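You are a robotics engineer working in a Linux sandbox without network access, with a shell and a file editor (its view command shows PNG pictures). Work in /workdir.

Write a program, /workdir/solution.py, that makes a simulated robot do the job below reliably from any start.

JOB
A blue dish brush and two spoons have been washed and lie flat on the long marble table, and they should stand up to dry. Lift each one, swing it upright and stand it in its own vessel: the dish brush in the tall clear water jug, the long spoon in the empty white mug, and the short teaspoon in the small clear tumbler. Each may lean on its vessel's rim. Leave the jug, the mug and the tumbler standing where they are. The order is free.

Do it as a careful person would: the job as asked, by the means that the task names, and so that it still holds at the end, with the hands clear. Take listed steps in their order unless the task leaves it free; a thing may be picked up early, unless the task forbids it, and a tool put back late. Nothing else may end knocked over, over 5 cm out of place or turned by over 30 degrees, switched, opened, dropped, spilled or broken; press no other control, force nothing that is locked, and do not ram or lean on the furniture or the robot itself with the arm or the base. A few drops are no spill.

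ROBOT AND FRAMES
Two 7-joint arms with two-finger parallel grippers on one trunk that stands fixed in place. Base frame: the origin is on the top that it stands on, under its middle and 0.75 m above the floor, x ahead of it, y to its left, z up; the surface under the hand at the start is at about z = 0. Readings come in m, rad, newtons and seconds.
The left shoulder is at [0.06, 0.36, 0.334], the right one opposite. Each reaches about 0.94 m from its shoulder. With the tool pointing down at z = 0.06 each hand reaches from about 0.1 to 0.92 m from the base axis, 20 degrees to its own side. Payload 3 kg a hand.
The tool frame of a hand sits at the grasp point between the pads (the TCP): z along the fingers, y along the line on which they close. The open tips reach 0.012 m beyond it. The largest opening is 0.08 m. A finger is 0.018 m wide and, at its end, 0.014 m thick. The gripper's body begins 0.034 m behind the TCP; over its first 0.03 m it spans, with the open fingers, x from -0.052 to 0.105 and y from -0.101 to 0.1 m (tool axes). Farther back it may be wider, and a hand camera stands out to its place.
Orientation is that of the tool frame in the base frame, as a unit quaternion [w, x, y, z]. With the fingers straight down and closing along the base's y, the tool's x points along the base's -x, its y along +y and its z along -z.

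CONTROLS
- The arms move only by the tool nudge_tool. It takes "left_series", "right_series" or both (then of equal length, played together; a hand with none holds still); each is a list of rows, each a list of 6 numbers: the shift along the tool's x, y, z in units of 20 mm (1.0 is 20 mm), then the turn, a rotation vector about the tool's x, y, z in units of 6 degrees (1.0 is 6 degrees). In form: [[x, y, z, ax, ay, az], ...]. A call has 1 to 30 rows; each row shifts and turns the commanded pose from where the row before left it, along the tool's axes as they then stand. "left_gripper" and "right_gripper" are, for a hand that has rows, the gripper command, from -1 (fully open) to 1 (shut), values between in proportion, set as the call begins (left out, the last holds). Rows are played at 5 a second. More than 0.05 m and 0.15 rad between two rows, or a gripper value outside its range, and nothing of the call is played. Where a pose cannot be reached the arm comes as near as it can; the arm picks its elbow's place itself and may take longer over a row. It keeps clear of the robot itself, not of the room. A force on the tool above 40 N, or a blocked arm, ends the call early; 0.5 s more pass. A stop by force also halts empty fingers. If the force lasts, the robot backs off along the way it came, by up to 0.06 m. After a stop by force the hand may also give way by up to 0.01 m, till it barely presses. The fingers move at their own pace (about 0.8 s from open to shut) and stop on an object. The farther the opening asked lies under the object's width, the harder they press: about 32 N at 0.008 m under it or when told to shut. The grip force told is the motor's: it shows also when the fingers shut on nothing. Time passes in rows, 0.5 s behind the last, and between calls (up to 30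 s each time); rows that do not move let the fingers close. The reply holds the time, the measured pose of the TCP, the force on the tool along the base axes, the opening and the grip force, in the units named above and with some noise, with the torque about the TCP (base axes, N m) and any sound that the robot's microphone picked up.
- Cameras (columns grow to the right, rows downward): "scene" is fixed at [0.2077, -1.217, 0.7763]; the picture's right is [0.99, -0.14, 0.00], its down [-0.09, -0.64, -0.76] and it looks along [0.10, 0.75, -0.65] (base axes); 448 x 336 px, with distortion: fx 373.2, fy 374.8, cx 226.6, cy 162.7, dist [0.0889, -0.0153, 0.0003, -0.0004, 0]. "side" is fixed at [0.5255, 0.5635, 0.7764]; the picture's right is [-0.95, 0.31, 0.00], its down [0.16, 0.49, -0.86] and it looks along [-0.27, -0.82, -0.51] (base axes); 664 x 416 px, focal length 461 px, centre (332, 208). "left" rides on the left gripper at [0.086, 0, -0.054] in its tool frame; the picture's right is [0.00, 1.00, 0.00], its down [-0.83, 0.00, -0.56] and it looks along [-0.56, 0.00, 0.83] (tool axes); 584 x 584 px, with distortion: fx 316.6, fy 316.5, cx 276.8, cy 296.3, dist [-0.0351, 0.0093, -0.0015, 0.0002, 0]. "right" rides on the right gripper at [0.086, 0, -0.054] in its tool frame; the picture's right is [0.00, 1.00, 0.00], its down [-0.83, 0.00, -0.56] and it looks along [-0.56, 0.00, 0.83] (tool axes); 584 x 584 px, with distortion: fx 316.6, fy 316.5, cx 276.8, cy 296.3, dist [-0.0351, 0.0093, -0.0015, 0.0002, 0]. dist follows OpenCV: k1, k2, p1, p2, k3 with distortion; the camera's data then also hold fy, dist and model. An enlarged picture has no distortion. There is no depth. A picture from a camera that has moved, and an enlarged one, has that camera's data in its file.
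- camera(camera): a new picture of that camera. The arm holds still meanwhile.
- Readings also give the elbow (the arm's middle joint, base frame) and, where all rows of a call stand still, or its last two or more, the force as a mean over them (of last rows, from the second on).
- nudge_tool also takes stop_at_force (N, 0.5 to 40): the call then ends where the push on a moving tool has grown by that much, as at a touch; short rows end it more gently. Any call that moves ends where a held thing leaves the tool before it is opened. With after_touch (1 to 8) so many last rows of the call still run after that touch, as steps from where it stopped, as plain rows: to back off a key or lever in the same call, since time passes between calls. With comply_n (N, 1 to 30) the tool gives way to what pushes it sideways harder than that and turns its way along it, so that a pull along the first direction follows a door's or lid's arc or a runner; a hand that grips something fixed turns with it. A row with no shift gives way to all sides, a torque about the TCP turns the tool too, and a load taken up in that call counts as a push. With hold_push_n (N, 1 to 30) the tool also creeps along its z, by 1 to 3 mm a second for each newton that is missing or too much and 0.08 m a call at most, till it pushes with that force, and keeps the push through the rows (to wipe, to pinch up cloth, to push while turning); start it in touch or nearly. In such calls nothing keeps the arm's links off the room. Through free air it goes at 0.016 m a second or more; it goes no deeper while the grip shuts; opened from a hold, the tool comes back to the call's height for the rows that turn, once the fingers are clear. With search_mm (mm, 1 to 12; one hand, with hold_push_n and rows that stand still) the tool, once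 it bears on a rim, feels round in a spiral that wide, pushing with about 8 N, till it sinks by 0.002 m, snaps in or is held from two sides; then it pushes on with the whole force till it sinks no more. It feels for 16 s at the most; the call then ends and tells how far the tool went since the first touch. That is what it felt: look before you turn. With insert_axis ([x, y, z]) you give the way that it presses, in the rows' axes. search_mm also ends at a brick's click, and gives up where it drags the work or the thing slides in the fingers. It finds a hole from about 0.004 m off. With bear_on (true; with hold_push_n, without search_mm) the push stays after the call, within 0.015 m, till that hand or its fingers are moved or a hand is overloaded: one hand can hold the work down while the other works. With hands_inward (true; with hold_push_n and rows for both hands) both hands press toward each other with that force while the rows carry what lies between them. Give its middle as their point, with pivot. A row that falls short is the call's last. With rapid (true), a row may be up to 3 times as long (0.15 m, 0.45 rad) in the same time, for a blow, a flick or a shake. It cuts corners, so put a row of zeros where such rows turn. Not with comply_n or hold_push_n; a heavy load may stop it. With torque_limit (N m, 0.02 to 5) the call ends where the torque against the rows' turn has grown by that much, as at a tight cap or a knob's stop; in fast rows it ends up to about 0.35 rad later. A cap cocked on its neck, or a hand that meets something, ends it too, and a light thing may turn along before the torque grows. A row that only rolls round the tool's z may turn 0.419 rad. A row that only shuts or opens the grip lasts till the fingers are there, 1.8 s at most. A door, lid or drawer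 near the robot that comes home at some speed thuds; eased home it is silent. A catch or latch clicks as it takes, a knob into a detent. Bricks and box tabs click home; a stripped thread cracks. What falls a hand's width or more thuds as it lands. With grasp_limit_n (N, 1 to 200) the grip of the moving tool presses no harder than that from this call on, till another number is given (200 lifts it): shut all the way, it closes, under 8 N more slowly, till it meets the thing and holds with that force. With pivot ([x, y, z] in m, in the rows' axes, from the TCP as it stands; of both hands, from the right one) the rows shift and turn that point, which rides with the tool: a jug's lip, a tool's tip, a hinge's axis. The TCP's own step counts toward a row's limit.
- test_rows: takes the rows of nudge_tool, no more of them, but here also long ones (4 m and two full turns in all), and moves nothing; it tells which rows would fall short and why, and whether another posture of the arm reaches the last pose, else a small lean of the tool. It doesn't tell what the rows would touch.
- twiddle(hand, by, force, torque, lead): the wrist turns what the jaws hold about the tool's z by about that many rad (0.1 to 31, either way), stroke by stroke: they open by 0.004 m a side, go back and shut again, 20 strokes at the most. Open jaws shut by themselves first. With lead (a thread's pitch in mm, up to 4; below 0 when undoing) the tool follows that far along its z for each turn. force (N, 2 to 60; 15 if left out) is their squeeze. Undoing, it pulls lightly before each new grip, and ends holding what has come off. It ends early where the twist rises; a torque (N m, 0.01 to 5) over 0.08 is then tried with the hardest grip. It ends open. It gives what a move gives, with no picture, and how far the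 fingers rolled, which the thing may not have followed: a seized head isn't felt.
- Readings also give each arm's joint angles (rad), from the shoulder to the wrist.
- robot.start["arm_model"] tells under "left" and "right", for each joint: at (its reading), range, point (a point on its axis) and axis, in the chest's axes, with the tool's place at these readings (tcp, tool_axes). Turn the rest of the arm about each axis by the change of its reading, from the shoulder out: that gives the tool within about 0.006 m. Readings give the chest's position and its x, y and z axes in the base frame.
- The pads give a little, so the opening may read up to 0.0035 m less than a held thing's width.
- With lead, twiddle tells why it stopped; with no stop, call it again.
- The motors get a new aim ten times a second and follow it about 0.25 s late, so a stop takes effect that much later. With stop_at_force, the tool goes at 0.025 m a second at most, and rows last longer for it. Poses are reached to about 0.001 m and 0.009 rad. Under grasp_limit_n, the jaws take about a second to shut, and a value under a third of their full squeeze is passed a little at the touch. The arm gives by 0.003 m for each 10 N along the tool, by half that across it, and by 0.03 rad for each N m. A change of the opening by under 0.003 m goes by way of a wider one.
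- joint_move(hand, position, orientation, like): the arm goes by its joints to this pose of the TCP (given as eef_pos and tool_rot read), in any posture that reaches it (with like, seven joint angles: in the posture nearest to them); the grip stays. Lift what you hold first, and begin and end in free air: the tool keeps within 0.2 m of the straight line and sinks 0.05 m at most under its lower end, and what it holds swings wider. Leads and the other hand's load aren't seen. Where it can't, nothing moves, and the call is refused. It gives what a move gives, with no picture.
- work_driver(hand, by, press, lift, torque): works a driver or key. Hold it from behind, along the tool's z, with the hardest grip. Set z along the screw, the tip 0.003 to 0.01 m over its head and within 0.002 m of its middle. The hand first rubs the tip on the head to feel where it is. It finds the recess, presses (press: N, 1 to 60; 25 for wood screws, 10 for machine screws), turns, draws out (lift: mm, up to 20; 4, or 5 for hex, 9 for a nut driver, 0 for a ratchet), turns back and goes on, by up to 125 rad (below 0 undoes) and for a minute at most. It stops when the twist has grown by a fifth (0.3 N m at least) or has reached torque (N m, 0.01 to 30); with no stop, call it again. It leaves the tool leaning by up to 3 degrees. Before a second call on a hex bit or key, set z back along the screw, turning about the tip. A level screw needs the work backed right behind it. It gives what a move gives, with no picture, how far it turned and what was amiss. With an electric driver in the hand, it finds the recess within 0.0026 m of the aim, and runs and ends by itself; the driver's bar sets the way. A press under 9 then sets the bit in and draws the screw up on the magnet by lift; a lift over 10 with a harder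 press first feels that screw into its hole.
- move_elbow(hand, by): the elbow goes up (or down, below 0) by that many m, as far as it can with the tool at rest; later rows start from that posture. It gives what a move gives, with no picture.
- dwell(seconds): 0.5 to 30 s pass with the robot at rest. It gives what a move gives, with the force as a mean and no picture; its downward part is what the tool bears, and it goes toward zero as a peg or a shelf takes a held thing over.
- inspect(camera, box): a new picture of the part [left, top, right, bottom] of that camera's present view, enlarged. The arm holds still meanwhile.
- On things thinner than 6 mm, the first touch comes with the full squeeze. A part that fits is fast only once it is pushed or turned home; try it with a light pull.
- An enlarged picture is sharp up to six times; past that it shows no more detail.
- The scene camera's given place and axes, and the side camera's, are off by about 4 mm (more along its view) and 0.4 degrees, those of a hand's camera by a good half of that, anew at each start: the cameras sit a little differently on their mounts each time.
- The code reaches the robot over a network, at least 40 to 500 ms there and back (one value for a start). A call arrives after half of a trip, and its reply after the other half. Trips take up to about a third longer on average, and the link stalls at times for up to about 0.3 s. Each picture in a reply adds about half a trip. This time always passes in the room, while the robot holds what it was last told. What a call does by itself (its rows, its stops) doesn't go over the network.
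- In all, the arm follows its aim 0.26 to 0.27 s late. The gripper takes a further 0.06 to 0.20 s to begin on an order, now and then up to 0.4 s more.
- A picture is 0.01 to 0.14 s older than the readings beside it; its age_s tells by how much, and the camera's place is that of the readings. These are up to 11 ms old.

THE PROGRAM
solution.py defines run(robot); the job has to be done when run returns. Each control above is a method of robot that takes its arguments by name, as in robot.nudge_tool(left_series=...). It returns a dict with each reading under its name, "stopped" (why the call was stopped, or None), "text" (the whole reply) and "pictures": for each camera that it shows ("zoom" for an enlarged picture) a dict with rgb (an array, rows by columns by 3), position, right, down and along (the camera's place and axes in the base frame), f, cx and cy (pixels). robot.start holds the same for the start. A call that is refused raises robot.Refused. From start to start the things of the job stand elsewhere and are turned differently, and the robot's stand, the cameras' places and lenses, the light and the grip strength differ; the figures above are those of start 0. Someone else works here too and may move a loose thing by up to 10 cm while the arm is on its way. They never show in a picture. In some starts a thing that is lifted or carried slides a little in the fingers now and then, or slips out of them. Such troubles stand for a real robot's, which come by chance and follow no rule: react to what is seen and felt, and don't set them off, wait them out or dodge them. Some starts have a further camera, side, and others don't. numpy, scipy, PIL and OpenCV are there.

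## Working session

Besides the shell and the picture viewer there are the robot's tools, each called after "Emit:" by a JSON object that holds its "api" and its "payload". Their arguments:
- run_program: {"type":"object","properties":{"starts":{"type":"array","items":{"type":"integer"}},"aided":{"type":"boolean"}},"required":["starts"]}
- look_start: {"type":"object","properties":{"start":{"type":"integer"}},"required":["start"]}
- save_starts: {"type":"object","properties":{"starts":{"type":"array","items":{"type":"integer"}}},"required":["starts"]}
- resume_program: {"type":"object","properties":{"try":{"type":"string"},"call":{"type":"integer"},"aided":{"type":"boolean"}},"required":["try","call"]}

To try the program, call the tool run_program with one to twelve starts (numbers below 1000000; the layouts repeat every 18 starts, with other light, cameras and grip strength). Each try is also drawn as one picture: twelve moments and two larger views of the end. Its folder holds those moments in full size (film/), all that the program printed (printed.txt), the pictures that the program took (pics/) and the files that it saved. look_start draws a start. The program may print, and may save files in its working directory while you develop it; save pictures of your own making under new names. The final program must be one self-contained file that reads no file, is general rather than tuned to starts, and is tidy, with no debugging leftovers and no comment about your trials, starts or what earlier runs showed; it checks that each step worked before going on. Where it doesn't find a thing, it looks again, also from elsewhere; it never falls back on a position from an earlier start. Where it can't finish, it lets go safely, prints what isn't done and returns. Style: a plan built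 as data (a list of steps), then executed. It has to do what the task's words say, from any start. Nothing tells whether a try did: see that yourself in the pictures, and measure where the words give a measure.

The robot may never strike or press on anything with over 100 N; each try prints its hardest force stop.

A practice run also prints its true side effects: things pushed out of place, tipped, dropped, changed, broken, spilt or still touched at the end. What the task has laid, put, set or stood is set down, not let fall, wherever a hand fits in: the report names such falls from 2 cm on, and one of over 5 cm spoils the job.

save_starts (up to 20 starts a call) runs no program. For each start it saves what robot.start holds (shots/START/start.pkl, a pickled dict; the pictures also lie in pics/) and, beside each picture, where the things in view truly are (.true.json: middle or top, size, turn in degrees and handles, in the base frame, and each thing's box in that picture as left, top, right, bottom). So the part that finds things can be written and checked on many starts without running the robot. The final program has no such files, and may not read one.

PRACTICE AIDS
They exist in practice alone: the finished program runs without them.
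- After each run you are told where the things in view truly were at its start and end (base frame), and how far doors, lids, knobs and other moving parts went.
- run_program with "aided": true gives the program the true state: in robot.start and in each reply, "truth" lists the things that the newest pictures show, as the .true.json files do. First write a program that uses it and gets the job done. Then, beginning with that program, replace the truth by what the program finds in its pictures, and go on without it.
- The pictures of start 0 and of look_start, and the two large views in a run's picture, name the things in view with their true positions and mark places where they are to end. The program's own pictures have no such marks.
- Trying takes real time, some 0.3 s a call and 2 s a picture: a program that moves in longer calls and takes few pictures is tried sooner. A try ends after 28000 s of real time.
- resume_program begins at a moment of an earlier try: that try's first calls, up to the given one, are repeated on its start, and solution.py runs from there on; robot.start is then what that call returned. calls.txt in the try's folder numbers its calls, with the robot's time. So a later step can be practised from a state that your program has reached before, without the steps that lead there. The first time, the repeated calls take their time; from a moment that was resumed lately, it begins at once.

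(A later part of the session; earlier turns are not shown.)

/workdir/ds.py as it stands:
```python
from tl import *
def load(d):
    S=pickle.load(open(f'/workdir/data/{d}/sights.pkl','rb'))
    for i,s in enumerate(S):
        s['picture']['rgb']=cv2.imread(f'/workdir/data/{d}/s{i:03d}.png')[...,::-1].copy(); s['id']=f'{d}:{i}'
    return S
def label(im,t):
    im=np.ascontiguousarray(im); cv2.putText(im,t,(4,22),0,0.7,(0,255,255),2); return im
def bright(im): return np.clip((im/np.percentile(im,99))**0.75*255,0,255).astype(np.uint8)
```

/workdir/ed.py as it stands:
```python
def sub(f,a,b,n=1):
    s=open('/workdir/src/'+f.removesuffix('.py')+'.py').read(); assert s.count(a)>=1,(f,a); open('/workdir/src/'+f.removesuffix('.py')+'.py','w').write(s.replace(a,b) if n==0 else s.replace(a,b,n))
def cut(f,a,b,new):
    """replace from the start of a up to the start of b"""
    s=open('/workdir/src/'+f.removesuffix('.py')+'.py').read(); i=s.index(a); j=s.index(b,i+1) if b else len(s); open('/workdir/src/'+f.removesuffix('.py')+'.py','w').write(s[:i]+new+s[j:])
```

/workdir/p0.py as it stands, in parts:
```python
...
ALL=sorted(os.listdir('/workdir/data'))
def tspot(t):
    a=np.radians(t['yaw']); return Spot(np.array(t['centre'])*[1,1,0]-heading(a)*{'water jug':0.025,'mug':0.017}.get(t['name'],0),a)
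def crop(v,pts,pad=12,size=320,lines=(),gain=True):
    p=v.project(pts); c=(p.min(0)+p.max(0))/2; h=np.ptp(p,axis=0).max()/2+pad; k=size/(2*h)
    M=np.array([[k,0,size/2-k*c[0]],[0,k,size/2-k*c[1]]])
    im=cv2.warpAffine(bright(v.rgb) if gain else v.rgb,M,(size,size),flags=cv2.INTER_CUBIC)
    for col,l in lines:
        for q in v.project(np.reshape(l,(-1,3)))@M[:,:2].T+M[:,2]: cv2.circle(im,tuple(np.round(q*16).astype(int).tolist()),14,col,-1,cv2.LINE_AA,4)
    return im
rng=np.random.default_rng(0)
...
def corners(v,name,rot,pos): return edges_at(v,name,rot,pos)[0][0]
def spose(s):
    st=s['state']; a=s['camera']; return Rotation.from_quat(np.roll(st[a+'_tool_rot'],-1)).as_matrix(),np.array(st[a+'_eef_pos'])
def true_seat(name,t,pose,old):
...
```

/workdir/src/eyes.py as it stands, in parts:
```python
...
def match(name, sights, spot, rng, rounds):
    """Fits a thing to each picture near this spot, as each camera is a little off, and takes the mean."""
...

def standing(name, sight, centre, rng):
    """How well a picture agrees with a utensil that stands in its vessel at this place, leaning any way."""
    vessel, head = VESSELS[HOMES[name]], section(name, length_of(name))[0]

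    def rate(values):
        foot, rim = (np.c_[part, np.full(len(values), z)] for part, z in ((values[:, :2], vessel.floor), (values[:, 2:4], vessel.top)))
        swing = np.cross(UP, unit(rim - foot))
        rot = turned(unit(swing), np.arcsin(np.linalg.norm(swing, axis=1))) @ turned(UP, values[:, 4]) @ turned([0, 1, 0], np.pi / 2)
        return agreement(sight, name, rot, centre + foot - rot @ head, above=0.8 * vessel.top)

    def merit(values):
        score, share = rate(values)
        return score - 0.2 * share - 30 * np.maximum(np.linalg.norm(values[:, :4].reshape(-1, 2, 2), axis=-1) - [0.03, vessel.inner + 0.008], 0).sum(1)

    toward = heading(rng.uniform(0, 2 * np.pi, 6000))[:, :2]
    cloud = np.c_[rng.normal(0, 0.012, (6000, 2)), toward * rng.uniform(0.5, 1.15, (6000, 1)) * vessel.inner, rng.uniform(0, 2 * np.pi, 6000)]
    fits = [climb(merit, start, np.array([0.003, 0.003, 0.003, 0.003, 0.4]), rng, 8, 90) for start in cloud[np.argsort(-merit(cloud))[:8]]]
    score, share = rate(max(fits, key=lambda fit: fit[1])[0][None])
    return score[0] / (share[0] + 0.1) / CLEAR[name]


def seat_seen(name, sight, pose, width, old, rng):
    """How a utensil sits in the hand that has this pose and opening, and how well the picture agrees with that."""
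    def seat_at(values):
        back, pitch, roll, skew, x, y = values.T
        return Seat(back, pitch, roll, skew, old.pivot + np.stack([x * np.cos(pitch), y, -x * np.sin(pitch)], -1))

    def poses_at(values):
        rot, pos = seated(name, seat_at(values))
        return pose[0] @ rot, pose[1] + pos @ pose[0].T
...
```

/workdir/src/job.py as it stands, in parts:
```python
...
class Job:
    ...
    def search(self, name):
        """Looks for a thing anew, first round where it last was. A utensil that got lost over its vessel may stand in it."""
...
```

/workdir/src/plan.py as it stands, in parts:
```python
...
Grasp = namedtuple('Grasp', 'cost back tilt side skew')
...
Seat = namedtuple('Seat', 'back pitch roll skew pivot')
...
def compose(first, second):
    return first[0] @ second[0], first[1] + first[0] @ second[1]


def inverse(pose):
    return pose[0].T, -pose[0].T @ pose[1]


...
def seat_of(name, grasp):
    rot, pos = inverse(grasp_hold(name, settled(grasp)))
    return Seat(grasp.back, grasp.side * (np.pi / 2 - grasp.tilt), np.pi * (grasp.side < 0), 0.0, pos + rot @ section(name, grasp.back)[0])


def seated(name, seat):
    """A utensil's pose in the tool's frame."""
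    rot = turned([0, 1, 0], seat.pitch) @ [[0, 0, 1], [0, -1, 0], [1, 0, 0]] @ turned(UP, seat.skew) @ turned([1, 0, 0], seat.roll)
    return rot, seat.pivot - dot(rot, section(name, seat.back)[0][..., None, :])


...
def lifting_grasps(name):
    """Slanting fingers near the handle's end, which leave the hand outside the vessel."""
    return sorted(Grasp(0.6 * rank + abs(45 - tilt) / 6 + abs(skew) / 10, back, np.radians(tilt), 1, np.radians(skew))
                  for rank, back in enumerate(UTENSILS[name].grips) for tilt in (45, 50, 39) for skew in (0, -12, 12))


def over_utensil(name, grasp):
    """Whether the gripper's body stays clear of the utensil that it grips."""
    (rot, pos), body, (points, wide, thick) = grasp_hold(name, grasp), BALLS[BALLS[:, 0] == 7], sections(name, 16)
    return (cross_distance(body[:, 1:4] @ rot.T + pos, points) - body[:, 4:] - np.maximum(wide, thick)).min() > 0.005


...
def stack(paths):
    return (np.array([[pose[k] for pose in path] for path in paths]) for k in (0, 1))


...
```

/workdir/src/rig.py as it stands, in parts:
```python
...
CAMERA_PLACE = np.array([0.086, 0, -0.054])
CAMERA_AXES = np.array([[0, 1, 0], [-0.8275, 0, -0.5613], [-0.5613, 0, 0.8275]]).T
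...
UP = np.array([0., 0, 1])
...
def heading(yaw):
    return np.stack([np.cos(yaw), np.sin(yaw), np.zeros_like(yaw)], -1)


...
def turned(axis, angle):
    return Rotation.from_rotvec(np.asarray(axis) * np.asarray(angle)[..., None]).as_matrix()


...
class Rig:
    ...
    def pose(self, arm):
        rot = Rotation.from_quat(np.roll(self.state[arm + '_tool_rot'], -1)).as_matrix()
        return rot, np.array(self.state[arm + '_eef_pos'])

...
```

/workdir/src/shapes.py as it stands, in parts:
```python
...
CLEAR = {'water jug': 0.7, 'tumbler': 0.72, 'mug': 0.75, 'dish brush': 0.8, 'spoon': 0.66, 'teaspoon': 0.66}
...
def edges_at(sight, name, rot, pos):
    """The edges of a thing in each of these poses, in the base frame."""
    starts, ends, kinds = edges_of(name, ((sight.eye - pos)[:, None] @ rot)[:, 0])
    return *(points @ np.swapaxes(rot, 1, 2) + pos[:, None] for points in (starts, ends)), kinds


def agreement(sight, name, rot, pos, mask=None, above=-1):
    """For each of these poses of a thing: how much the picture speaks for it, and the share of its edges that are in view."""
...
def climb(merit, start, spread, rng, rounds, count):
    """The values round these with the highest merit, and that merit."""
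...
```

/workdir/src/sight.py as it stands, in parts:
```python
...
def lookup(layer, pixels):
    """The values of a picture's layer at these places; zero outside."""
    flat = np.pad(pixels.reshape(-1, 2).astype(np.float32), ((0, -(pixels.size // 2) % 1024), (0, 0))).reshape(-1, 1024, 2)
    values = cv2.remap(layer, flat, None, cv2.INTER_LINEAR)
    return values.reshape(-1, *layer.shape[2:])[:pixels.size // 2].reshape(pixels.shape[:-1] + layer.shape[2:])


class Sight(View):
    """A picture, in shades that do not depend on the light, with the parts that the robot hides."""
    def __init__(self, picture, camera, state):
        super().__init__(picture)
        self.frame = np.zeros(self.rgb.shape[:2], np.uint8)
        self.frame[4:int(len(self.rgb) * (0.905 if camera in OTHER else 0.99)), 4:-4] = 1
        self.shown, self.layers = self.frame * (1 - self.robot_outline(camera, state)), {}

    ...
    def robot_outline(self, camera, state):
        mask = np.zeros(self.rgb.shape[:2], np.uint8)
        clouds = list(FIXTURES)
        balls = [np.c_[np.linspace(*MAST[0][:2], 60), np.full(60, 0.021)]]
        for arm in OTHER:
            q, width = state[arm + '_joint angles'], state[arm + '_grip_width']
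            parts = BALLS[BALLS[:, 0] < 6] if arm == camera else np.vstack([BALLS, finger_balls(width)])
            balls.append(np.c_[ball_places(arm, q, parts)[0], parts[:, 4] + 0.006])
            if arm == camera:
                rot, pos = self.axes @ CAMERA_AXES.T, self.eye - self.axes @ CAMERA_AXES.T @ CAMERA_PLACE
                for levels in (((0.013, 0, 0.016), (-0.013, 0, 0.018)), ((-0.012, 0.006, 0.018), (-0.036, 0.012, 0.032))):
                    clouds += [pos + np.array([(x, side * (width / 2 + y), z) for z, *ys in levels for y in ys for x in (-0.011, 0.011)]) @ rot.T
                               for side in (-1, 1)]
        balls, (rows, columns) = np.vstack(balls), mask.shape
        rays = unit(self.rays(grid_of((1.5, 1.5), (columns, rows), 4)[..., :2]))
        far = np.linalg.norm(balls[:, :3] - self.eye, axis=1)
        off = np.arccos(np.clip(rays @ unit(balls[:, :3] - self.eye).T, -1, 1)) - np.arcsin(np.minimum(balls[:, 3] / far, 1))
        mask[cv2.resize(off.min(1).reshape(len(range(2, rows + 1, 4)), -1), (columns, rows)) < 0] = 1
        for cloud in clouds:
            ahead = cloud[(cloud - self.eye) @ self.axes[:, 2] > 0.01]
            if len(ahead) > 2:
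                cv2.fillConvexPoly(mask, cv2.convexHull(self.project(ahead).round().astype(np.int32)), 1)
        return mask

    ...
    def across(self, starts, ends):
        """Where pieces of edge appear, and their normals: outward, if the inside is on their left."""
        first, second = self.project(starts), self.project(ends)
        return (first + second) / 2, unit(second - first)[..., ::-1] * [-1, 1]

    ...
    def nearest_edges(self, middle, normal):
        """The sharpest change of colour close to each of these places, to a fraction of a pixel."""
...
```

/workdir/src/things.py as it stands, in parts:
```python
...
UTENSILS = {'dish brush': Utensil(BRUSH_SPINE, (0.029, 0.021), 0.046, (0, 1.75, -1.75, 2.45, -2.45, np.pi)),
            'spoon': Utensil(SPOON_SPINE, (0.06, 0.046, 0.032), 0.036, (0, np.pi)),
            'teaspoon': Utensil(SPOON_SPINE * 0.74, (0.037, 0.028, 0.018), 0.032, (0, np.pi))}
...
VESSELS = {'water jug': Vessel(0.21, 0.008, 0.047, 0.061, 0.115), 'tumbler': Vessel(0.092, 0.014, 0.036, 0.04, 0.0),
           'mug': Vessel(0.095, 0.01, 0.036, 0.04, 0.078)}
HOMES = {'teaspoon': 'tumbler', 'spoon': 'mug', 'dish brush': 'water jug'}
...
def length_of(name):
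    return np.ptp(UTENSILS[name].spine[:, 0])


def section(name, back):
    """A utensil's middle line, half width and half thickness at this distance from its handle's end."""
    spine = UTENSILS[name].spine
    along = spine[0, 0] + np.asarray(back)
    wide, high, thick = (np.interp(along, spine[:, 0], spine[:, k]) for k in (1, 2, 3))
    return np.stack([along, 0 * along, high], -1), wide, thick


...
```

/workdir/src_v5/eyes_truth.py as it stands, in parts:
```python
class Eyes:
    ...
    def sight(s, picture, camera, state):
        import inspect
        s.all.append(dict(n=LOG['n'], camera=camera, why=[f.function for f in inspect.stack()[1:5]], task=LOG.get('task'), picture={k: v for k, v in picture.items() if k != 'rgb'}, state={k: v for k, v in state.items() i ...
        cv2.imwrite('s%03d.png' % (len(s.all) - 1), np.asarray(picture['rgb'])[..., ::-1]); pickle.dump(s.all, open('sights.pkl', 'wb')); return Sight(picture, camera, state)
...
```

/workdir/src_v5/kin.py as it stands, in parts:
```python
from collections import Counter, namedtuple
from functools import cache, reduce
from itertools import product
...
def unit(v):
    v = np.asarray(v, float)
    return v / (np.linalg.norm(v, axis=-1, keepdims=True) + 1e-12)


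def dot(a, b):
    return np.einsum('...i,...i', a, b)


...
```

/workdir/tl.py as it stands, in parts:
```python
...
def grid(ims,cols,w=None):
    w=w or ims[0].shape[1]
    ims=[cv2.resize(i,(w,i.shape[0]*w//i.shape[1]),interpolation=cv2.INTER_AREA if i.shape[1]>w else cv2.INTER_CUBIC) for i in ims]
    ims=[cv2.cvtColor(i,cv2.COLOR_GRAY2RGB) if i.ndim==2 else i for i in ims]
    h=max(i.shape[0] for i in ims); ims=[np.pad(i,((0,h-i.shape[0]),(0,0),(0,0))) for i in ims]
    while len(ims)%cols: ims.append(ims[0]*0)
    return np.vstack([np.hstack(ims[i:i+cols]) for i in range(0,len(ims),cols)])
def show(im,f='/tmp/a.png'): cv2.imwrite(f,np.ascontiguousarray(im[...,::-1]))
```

View /tmp/a.png

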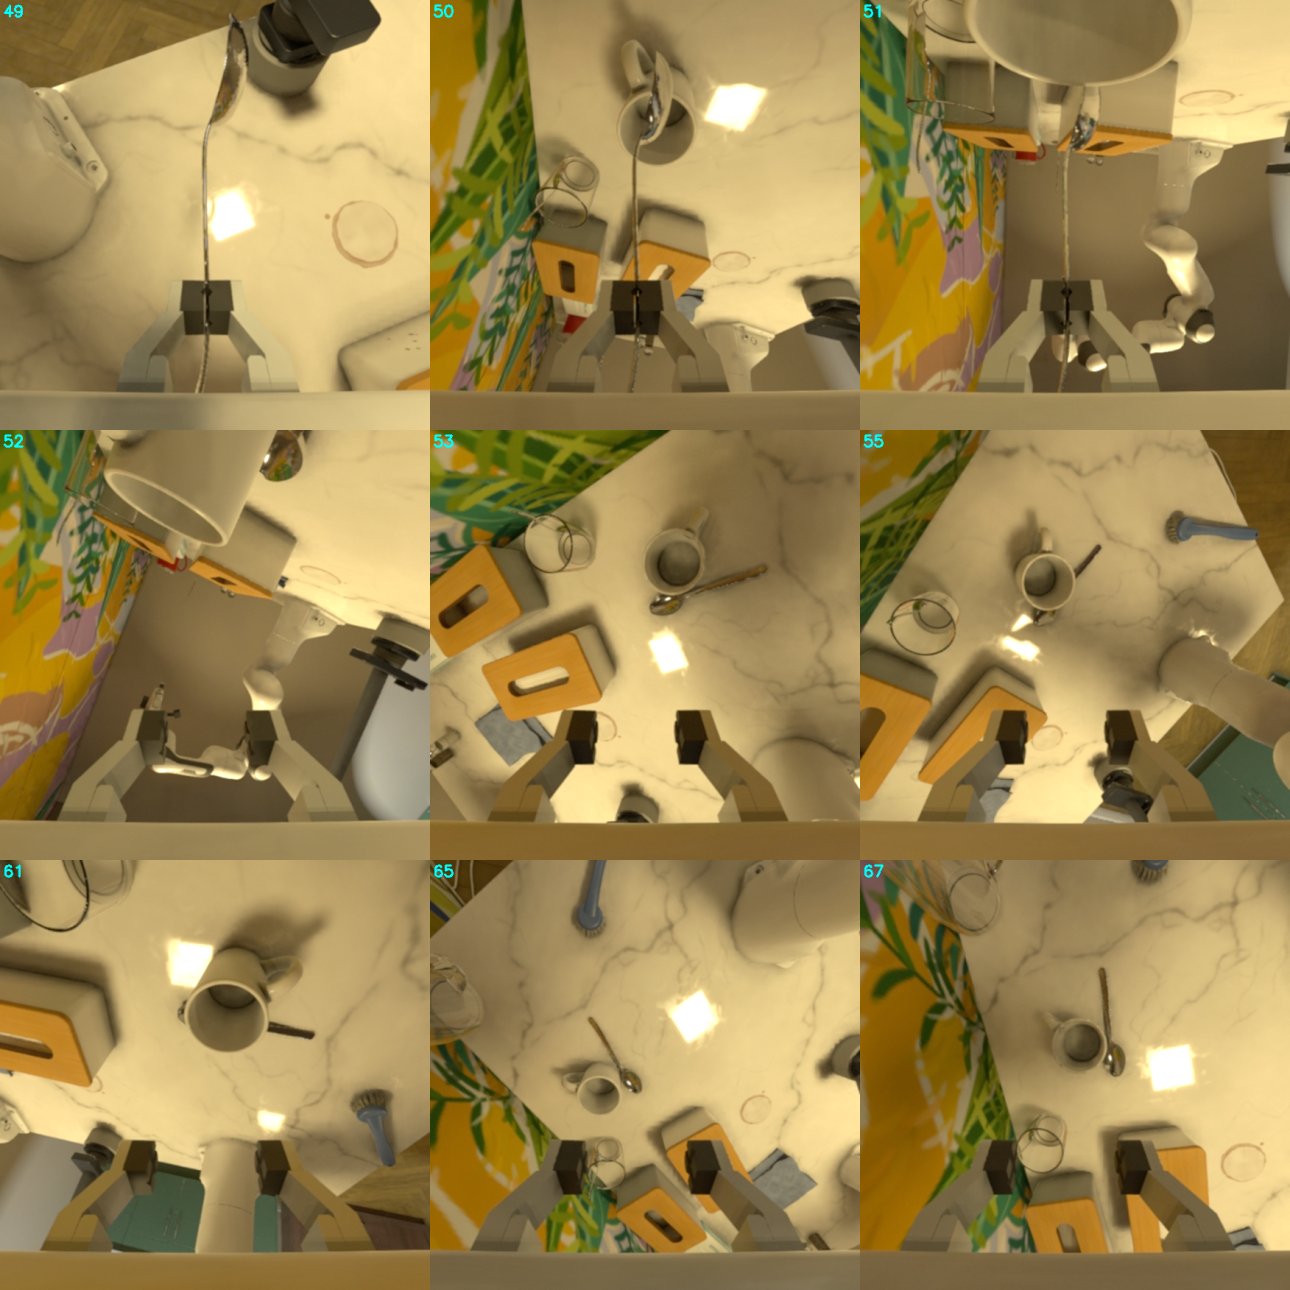

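```bash
cd /workdir && export OMP_NUM_THREADS=1 && python3 - <<'EOF'
from ds import *
S=load('030_111'); A=[label(bright(S[i]['picture']['rgb']),str(i)) for i in (21,53,57,60,46)]
S=load('030_115'); A+=[label(bright(S[i]['picture']['rgb']),'115:'+str(i)) for i in (29,)]
show(grid(A,3,430))
for d in('030_111','030_108'):
  t=load(d)[-1]['truth']; print({k:(t[k]['tilt'],t[k].get('foot_top_z')) for k in('spoon','teaspoon','dish brush')})
EOF
grep -E 'floor' runs/030_start111/notes.txt; cat > p20.py <<'EOF'
from p0 import *
S=load('030_115'); V=[Sight(s['picture'],s['camera'],s['state']) for s in S[4:30]]; tr=tspot(S[-1]['truth']['water jug'])
print([(i+4,np.round(match('water jug',[v],tr,rng,4)[:2],2).tolist()) for i,v in enumerate(V)])
EOF
python3 p20.py
```

```text
{'spoon': (108, [0.006, 0.192]), 'teaspoon': (114, [0.01, 0.144]), 'dish brush': (104, [0.0, 0.252])}
{'spoon': (55, [0.0, 0.165]), 'teaspoon': (53, [0.006, 0.128]), 'dish brush': (105, [-0.001, 0.251])}
[160/32 838s 247M] floor 0.002
[234/43 1147s 247M] floor -0.005
[300/57 1453s 247M] floor -0.011
[(4, [0.0, 0.1]), (5, [0.47, 0.42]), (6, [0.0, 0.1]), (7, [0.58, 0.51]), (8, [0.0, 0.1]), (9, [0.5, 0.47]), (10, [0.62, 0.36]), (11, [0.63, 0.88]), (12, [0.44, 0.19]), (13, [0.0, 0.1]), (14, [0.78, 0.68]), (15, [0.0, 0.1]), (16, [0.0, 0.1]), (17, [0.0, 0.1]), (18, [0.86, 0.52]), (19, [0.75, 0.4]), (20, [0.0, 0.1]), (21, [0.0, 0.1]), (22, [0.45, 0.37]), (23, [0.0, 0.1]), (24, [0.0, 0.1]), (25, [0.0, 0.1]), (26, [0.51, 0.3]), (27, [0.0, 0.1]), (28, [0.0, 0.1]), (29, [0.68, 0.49])]
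```

View /tmp/a.png

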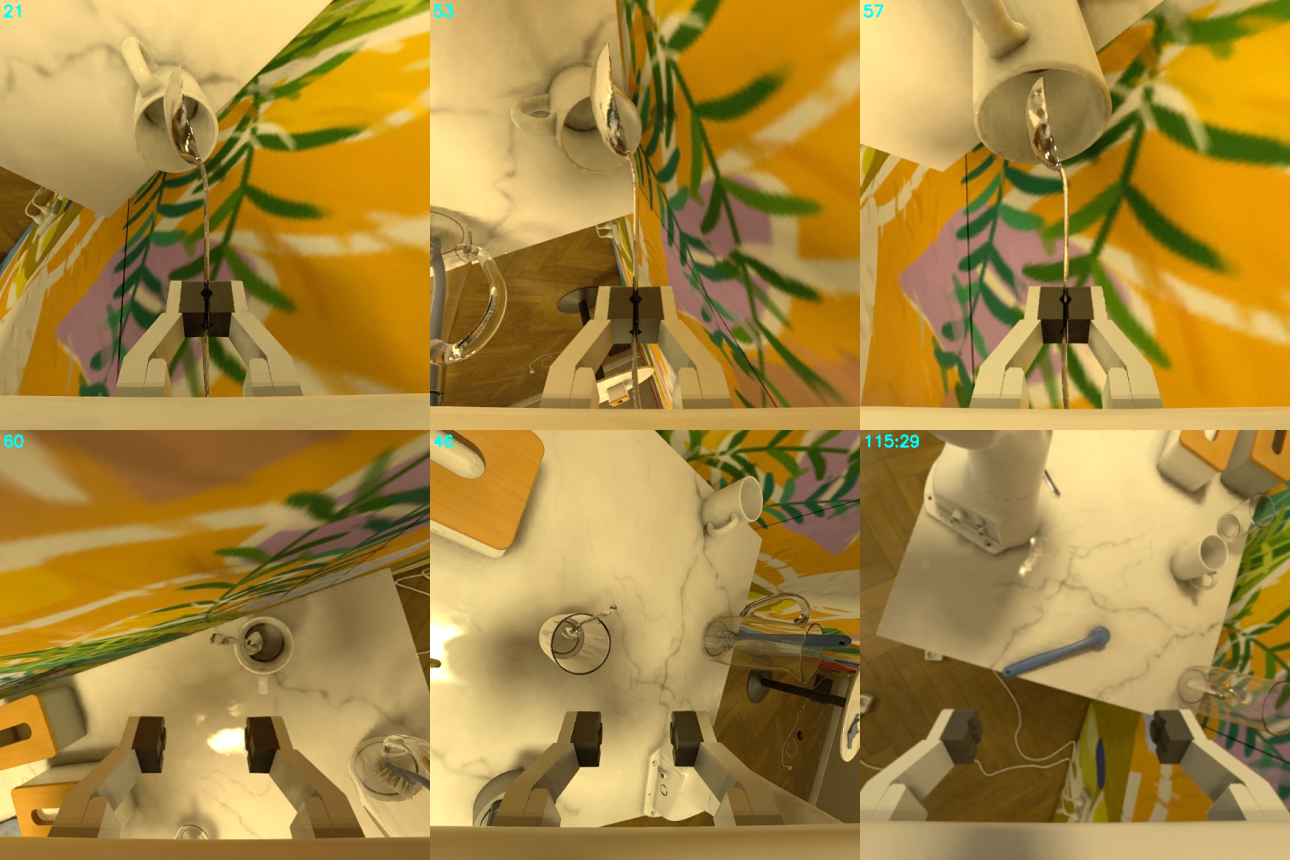

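```bash
cd /workdir && export OMP_NUM_THREADS=1 && python3 - <<'EOF'
import glob,re,json,collections
R=collections.defaultdict(list)
for d in sorted(glob.glob('runs/0[23][0-9]_start*/notes.txt')):
    if int(d[5:8])<26: continue
    L=[json.loads(l) for l in open(d.replace('notes.txt','log.jsonl')) if l.endswith('\n')]; g=None
    for l in open(d):
        m=re.search(r'\] (lift|shift) \w+ (spoon|teaspoon) \(([^)]*)\)',l)
        if m: g=(m[1],m[2],[float(x) for x in m[3].split(',')]); n0=int(re.match(r'\[(\d+)',l)[1])
        elif '] lift' in l or '] shift' in l: g=None
        m=re.search(r'^\[(\d+).*\] width ([0-9.]+)',l)
        if m and g:
            t=[t['tilt'] for e in L if n0<e['n']<int(m[1]) for t in e.get('reply',{}).get('truth',[]) if t['name']==g[1]]
            if t: R[g[0],g[1],'skew' if g[2][4] else 'straight','tilted' if 8<t[0]<50 else 'flipped' if t[0]>50 else 'flat'].append(round(float(m[2])*1000))
for k in sorted(R): print(k,R[k])
EOF
cat > p21.py <<'EOF'
from p0 import *
ims=[]
for a in sys.argv[1:]:
    d,i=a.split(':'); s=load(d)[int(i)]; name=s['task']; pose=spose(s); t=s['truth'][name]; v=Sight(s['picture'],s['camera'],s['state'])
    g=lifting_grasps(name)[0]; ts=true_seat(name,t,pose,seat_of(name,g)); back=min(UTENSILS[name].grips,key=lambda b:abs(b-ts.back))
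    old=seat_of(name,g._replace(back=back)); ts=true_seat(name,t,pose,old)
    se,q=seat_seen(name,v,pose,s['state'][s['camera']+'_grip_width'],old._replace(pitch=ts.pitch+0.15),rng); P=compose(pose,seated(name,se)); c=corners(v,name,P[0][None],P[1][None])
    ims.append(label(crop(v,c[len(c)//4:-len(c)//4],25,430,[((255,0,0),c)]),'%s q%.2f p%.0f/%.0f'%(a[4:],q,np.degrees(se.pitch),np.degrees(ts.pitch))))
show(grid(ims,3,430))
EOF
python3 p21.py 030_115:49 030_115:50 030_111:20 030_111:52 030_111:53 029_113:25
```

```text
('lift', 'spoon', 'skew', 'flat') [2]
('lift', 'spoon', 'skew', 'tilted') [2, 10, 2, 2]
('lift', 'spoon', 'straight', 'flat') [10, 10, 11, 10, 10, 10, 10, 10, 11, 10, 9, 9, 9, 9, 9, 9, 9, 9, 9, 9, 9, 9, 9, 9, 10, 9, 9, 9]
('lift', 'spoon', 'straight', 'tilted') [10, 10, 10, 10, 10, 10, 10, 10, 10, 10, 10, 9, 10]
('lift', 'teaspoon', 'skew', 'flat') [8, 2, 2, 2, 7, 7]
('lift', 'teaspoon', 'skew', 'tilted') [2, 2, 2]
('lift', 'teaspoon', 'straight', 'flat') [7, 7, 7, 7, 7, 7, 7, 7, 7, 7, 7, 7, 7, 7, 7, 7, 7, 7]
('lift', 'teaspoon', 'straight', 'flipped') [8, 9, 8, 8]
('lift', 'teaspoon', 'straight', 'tilted') [7, 7, 7, 7]
('shift', 'spoon', 'skew', 'flat') [9, 2, 0]
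('shift', 'spoon', 'skew', 'tilted') [2, 10, 10, 10, 24, 24, 24]
('shift', 'spoon', 'straight', 'flat') [8, 8, 8, 8, 10, 7, 5, 8, 6, 8, 10, 10, 10, 10, 11, 8, 6, 10, 8, 10, 10, 12, 5, 8, 8, 6, 7, 6, 8, 12, 7, 8, 11, 11, 6, 12, 5]
('shift', 'spoon', 'straight', 'flipped') [8, 11, 8, 11]
('shift', 'spoon', 'straight', 'tilted') [8, 8, 8, 10, 11, 10, 10, 8, 10, 8, 9, 5]
('shift', 'teaspoon', 'skew', 'flat') [2, 4, 2]
('shift', 'teaspoon', 'skew', 'flipped') [6]
('shift', 'teaspoon', 'skew', 'tilted') [5]
('shift', 'teaspoon', 'straight', 'flat') [8, 5, 6, 8, 7, 7, 7, 10, 10, 10, 10, 5, 6, 7, 6, 7, 7, 7, 10, 11, 10, 10, 10, 8, 7, 7, 4, 6, 6, 6, 5, 7, 8, 5, 4, 6, 6]
('shift', 'teaspoon', 'straight', 'tilted') [6, 5, 6, 0, 0, 10, 10, 10, 7, 5]
```

View /tmp/a.png

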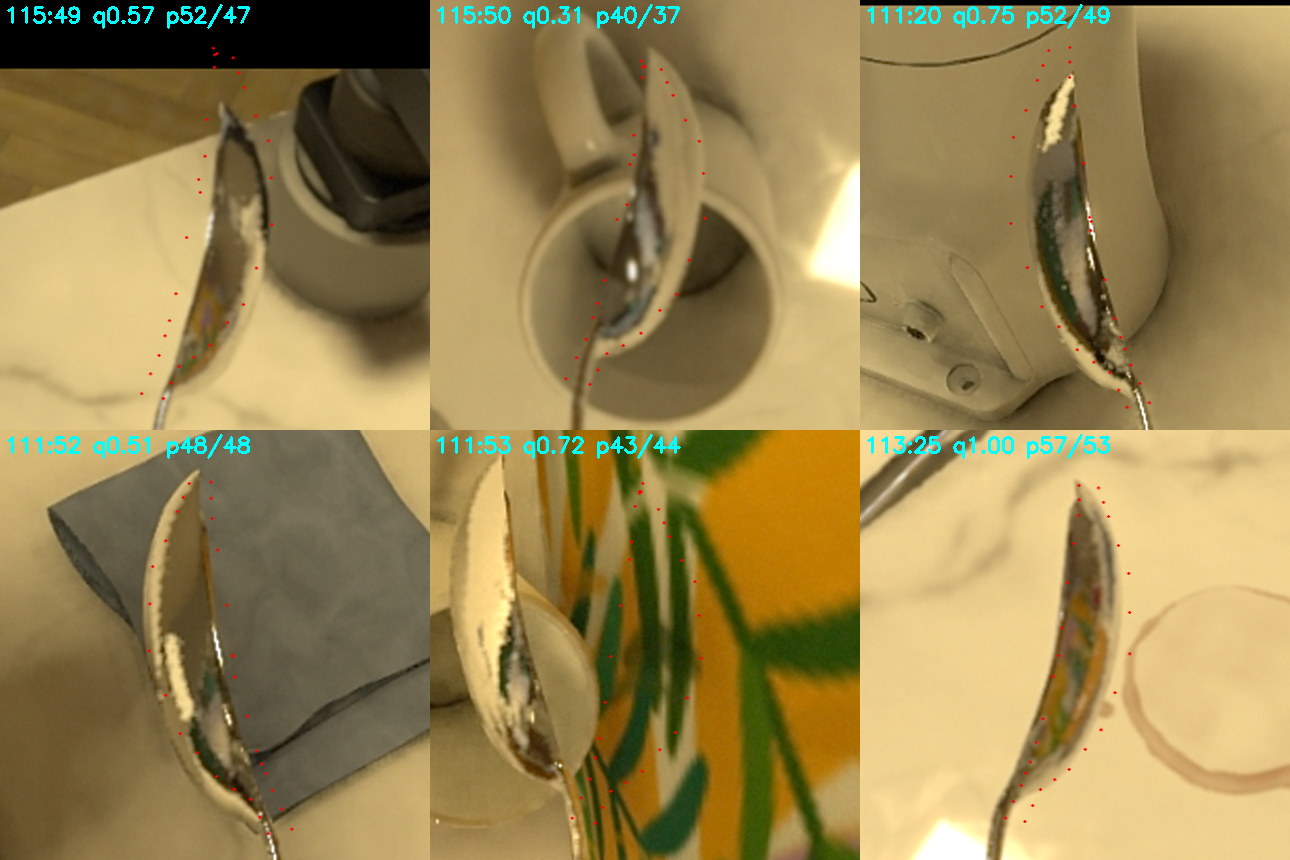

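```bash
cd /workdir && export OMP_NUM_THREADS=1 && cat > e1.py <<'EOF'
from ed import *
cut('plan','''    """Slanting fingers near''',"def over_utensil",'''    """Slanting fingers near the handle's end, which leave the hand outside the vessel; square to it, so as not to roll it."""
    return sorted(Grasp(0.6 * rank + abs(45 - tilt) / 6, back, np.radians(tilt), 1, 0.0)
                  for rank, back in enumerate(UTENSILS[name].grips) for tilt in (45, 50, 39))


''')
cut('eyes',"def standing(","def seat_seen(",'''def standing(name, sights, centre, rng):
    """How well the least of these pictures agrees with one utensil that stands in its vessel at this place, leaning any way."""
    vessel, head = VESSELS[HOMES[name]], section(name, length_of(name))[0]

    def rate(values, sight):
        foot, rim = (np.c_[part, np.full(len(values), z)] for part, z in ((values[:, :2], vessel.floor), (values[:, 2:4], vessel.top)))
        swing = np.cross(UP, unit(rim - foot))
        rot = turned(unit(swing), np.arcsin(np.linalg.norm(swing, axis=1))) @ turned(UP, values[:, 4]) @ turned([0, 1, 0], np.pi / 2)
        score, share = agreement(sight, name, rot, centre + foot - rot @ head, above=0.8 * vessel.top)
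        return score / (share + 0.1) / CLEAR[name]

    def merit(values):
        astray = np.linalg.norm(values[:, :4].reshape(-1, 2, 2), axis=-1) - [0.03, vessel.inner + 0.008]
        return sum(rate(values, sight) for sight in sights) - 100 * np.maximum(astray, 0).sum(1)

    toward, spread = heading(rng.uniform(0, 2 * np.pi, 6000))[:, :2], np.array([0.004, 0.004, 0.003, 0.003, 0.4])
    cloud = np.c_[rng.normal(0, 0.012, (6000, 2)), toward * rng.uniform(0.5, 1.15, (6000, 1)) * vessel.inner, rng.uniform(0, 2 * np.pi, 6000)]
    best = max((climb(merit, start, spread, rng, 10, 120) for start in cloud[np.argsort(-merit(cloud))[:12]]), key=lambda fit: fit[1])[0]
    return min(climb(partial(rate, sight=sight), best, 0.15 * spread, rng, 3, 30)[1] for sight in sights)


''')
sub('kin',"import cache, reduce","import cache, partial, reduce")
cut('eyes',"def seat_seen(",None,'''def seat_seen(name, sights, width, old, rng):
    """How a utensil sits in the hand that took these pictures, with this opening, and how well they agree with that."""
    def seat_at(values):
        back, pitch, roll, skew, x, y = values.T
        return Seat(back, pitch, roll, skew, old.pivot + np.stack([x * np.cos(pitch), y, -x * np.sin(pitch)], -1))

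    def poses_at(values, sight):
        rot, pos = seated(name, seat_at(values))
        return sight.hand[0] @ rot, sight.hand[1] + pos @ sight.hand[0].T

    def rate(values):
        return np.mean([agreement(sight, name, *poses_at(values, sight), sight.frame) for sight in sights], 0)

    def merit(values):
        score, share = rate(values)
        return score - 0.45 * CLEAR[name] * share - 0.004 * (((values - start) / spread) ** 2).sum(1) - (np.abs(values[:, 1] - old.pitch) > 1.4)

    def outline(values, sight):
        return sight.across(*(part[0] for part in edges_at(sight, name, *poses_at(values[None], sight))[:2]))

    def misses(values):
        middle, normal = outline(values, sights[0])
        return np.r_[np.ravel(dot(middle - edges, normal) * lookup(sights[0].frame, edges)), (values - start) / spread]

    spread, fits = np.array([0.006, 0.4, 0.04 if name == 'dish brush' else 0.2, 0.025, 0.002, 0.002]), []
    points, wide, thick = section(name, old.back + np.array([-0.008, 0.008]))
    for turn in range(4):
        roll = (round(old.roll / (np.pi / 2)) + turn) % 4 * np.pi / 2
        start = np.array([old.back, old.pitch - 0.1, roll, np.sin(roll) * np.diff(points[:, 2])[0] / 0.016, 0, 0])
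        misfit = abs(np.log(2 * np.hypot(wide * np.cos(roll), thick * np.sin(roll)).mean() / (width + 0.001)))
        if misfit < 0.6:
            values, best = climb(merit, start, spread, rng, 12, 480)
            fits.append((best - 0.1 * misfit - 0.02 * bool(turn), values, start))
    if not fits:
        return old, 0
    _, values, start = max(fits, key=lambda fit: fit[0])
    for _ in range(3):
        edges = np.array([sight.nearest_edges(*outline(values, sight)) for sight in sights])
        values = least_squares(misses, values, x_scale=spread, loss='soft_l1', f_scale=0.7).x
    score, share = rate(values[None])
    return seat_at(values * [1, 1, 1, 1, 0, 0]), score[0] / (share[0] + 0.05) / CLEAR[name]
''')
sub('sight',"        self.frame = np.zeros(","        self.hand = compose((self.axes, self.eye), inverse((CAMERA_AXES, CAMERA_PLACE)))\n        self.frame = np.zeros(")
sub('sight',"rot, pos = self.axes @ CAMERA_AXES.T, self.eye - self.axes @ CAMERA_AXES.T @ CAMERA_PLACE","rot, pos = self.hand")
EOF
python3 e1.py; python3 - <<'EOF'
from p0 import *
for d in ('030_115','030_108','028_54'):
  for s in load(d)[20:60:15]:
    v=Sight(s['picture'],s['camera'],s['state']); R,p=spose(s); print(np.round((v.hand[1]-p)@R*1000,2),np.round(np.degrees(Rotation.from_matrix(R.T@v.hand[0]).as_rotvec()),2),end=' ')
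  print()
EOF
cat > p22.py <<'EOF'
from p0 import *
out=[]
for d in [d for d in ALL if d[:3] in('028','029','030')][int(sys.argv[1])::2]:
    S=load(d)
    for i,s in enumerate(S[:-1]):
        if 'bring' not in s['why'][:2] or 'lower' not in S[i+1]['why'][:2]: continue
        name=s['task']; pose=spose(s); t=s['truth'][name]; w=s['state'][s['camera']+'_grip_width']
        if np.linalg.norm(t['centre']-pose[1])>0.13: continue
        g=lifting_grasps(name)[0]; ts=true_seat(name,t,pose,seat_of(name,g)); back=min(UTENSILS[name].grips,key=lambda b:abs(b-ts.back))
        old=seat_of(name,g._replace(back=back)); ts=true_seat(name,t,pose,old); V=[Sight(x['picture'],x['camera'],x['state']) for x in S[i:i+2]]
        row=[]
        for vs in (V[:1],V):
            se,q=seat_seen(name,vs,w,old,rng); tip=section(name,0.9*length_of(name))[0]; A,B=seated(name,se),seated(name,ts); e=(A[1]+A[0]@tip-B[1]-B[0]@tip)@B[0]*1000
            row+=[q,*e]
        out.append((s['id'],name,w,np.degrees(ts.pitch),*row))
pickle.dump(out,open('/tmp/r%s.pkl'%sys.argv[1],'wb'))
EOF
cat > p22b.py <<'EOF'
import pickle,numpy as np
np.set_printoptions(precision=2,suppress=True,linewidth=200)
R=sum((pickle.load(open('/tmp/r%d.pkl'%k,'rb')) for k in(0,1)),[])
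for n in('teaspoon','spoon','dish brush'):
    A=np.array([r[4:] for r in R if r[1]==n and r[2]>0.004]); print(n,len(A),'qmin',A[:,[0,4]].min(0),'mean',A.mean(0),'sd',A.std(0))
for r in R:
    if max(abs(r[6]),abs(r[7]),abs(r[10]),abs(r[11]))>8: print(r[:2],np.array(r[2:])*np.r_[1000,np.ones(9)])
EOF
(timeout 570 python3 p22.py 0 & timeout 570 python3 p22.py 1; wait); python3 p22b.py
```

```text
[-0.59  0.34 -0.76] [0.07 0.05 0.  ] [-0.59  0.15 -0.96] [0.07 0.03 0.01] [-0.83 -0.06 -0.49] [-0.03 -0.05  0.04] 
[-1.61  0.85  0.06] [-0.03 -0.06 -0.09] [-1.04  0.94 -0.79] [-0.09 -0.19 -0.  ] [-1.35 -0.41 -0.56] [ 0.09 -0.    0.07] 
[ 1.19 -0.51 -0.06] [0.04 0.07 0.13] [ 0.02  0.56 -0.26] [-0.04 -0.16 -0.  ] 
teaspoon 18 qmin [0.65 0.66] mean [ 0.9   2.1  -0.49  1.32  0.82  2.55 -0.43 -1.59] sd [0.1  2.36 1.17 6.4  0.08 1.28 1.24 2.43]
spoon 17 qmin [0.72 0.66] mean [0.84 0.98 0.43 1.62 0.75 0.41 0.48 0.4 ] sd [0.07 2.3  1.3  3.53 0.05 1.83 1.17 2.58]
dish brush 19 qmin [0.56 0.59] mean [ 0.87  0.13 -0.54  1.38  0.89  0.26 -0.36  1.21] sd [0.14 1.33 1.38 6.53 0.11 1.31 1.51 4.98]
('028_46:17', 'dish brush') [ 23.9   43.63   0.56   1.5   -4.5  -18.53   0.66  -1.01  -4.37  -4.67]
('028_46:43', 'spoon') [  1.6   33.95   0.62   9.35 -15.56 -11.52   0.61  11.   -15.19 -14.86]
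('028_54:17', 'teaspoon') [  1.7   50.65   0.86   1.91  15.03 -13.28   0.85   0.51  14.03 -11.57]
('029_114:27', 'teaspoon') [ 7.   47.36  0.81 -1.72  0.43 11.77  0.71 -0.2   0.62 -3.33]
('030_115:39', 'teaspoon') [ 6.9  46.29  0.65 -4.88 -0.55 22.72  0.66  2.95  0.51 -8.73]
('030_115:50', 'spoon') [  2.1   37.06   0.29   9.8  -16.72 -21.68   0.26   4.15 -15.04   3.82]
('028_30:31', 'dish brush') [23.6  31.    0.93 -1.05  0.13 12.92  0.89 -0.92  0.07 12.65]
('028_40:14', 'teaspoon') [   2.4   -21.53    0.37    3.37   -8.54    9.04    0.24 -162.84    3.1    81.06]
('028_45:22', 'teaspoon') [  1.6   50.45   0.77   3.87 -15.81 -18.03   0.68   1.31 -14.18 -33.48]
('028_51:43', 'dish brush') [ 23.3   34.87   0.92   1.39  -0.18  -6.96   0.96   1.73  -0.29 -10.77]
('030_111:56', 'spoon') [ 2.3  34.78  0.55  5.75 17.06 -0.34  0.26 -0.7  16.91 13.64]
('030_121:34', 'spoon') [ 9.3  41.85  0.89 -5.74  1.71  9.1   0.79  2.74  1.79  3.18]
```

```bash
cd /workdir && ls && wc -l src/*.py && cat build.sh
```

```text
an10.py
an11.py
an12.py
an13.py
an14.py
an15.py
an16.py
an17.py
an18.py
an19.py
an20.py
an21.py
an22.py
an23.py
an24.py
an25.py
an26.py
an27.py
an28.py
an29.py
an30.py
an31.py
an32.py
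an33.py
an34.py
an4.py
an5.py
an6.py
an7.py
an8.py
an9.py
bound.pkl
bound2.pkl
bound3.pkl
build.sh
data
draw.py
ds.py
e1.py
ed.py
errs.py
fromlog.py
keep.sh
lay.py
mock.py
nt.sh
p0.py
p1.py
p10.py
p11.py
p12.py
p13.py
p13b.py
p14.py
p15.py
p15b.py
p16.py
p17.py
p17b.py
p18.py
p19.py
p2.py
p20.py
p21.py
p22.py
p22b.py
p3.py
p4.py
p5.py
p6.py
p7.py
p8.py
p9.py
pics
rl.py
runs
shots
solution.py
src
src_v1
src_v2
src_v3
src_v4
src_v5
start0
tl.py
v1.py
   192 src/body.py
    33 src/cam.py
    43 src/dev.py
    27 src/exp1.py
    19 src/exp10.py
    13 src/exp11.py
    41 src/exp12.py
    39 src/exp13.py
    16 src/exp2.py
    16 src/exp3.py
    80 src/exp4.py
    18 src/exp5.py
    26 src/exp6.py
    25 src/exp7.py
    46 src/exp8.py
    17 src/exp9.py
    40 src/expb.py
    30 src/expc.py
    51 src/expp.py
    17 src/expu.py
   152 src/eyes.py
    23 src/eyes_truth.py
   595 src/job.py
   102 src/kin.py
    36 src/main.py
   236 src/plan.py
   138 src/rig.py
    27 src/room.py
    59 src/shapes.py
   149 src/sight.py
    84 src/things.py
  2390 total
#!/bin/bash
cd /workdir/src; for f in "$@"; do cat $f.py; done > ../solution.py
```

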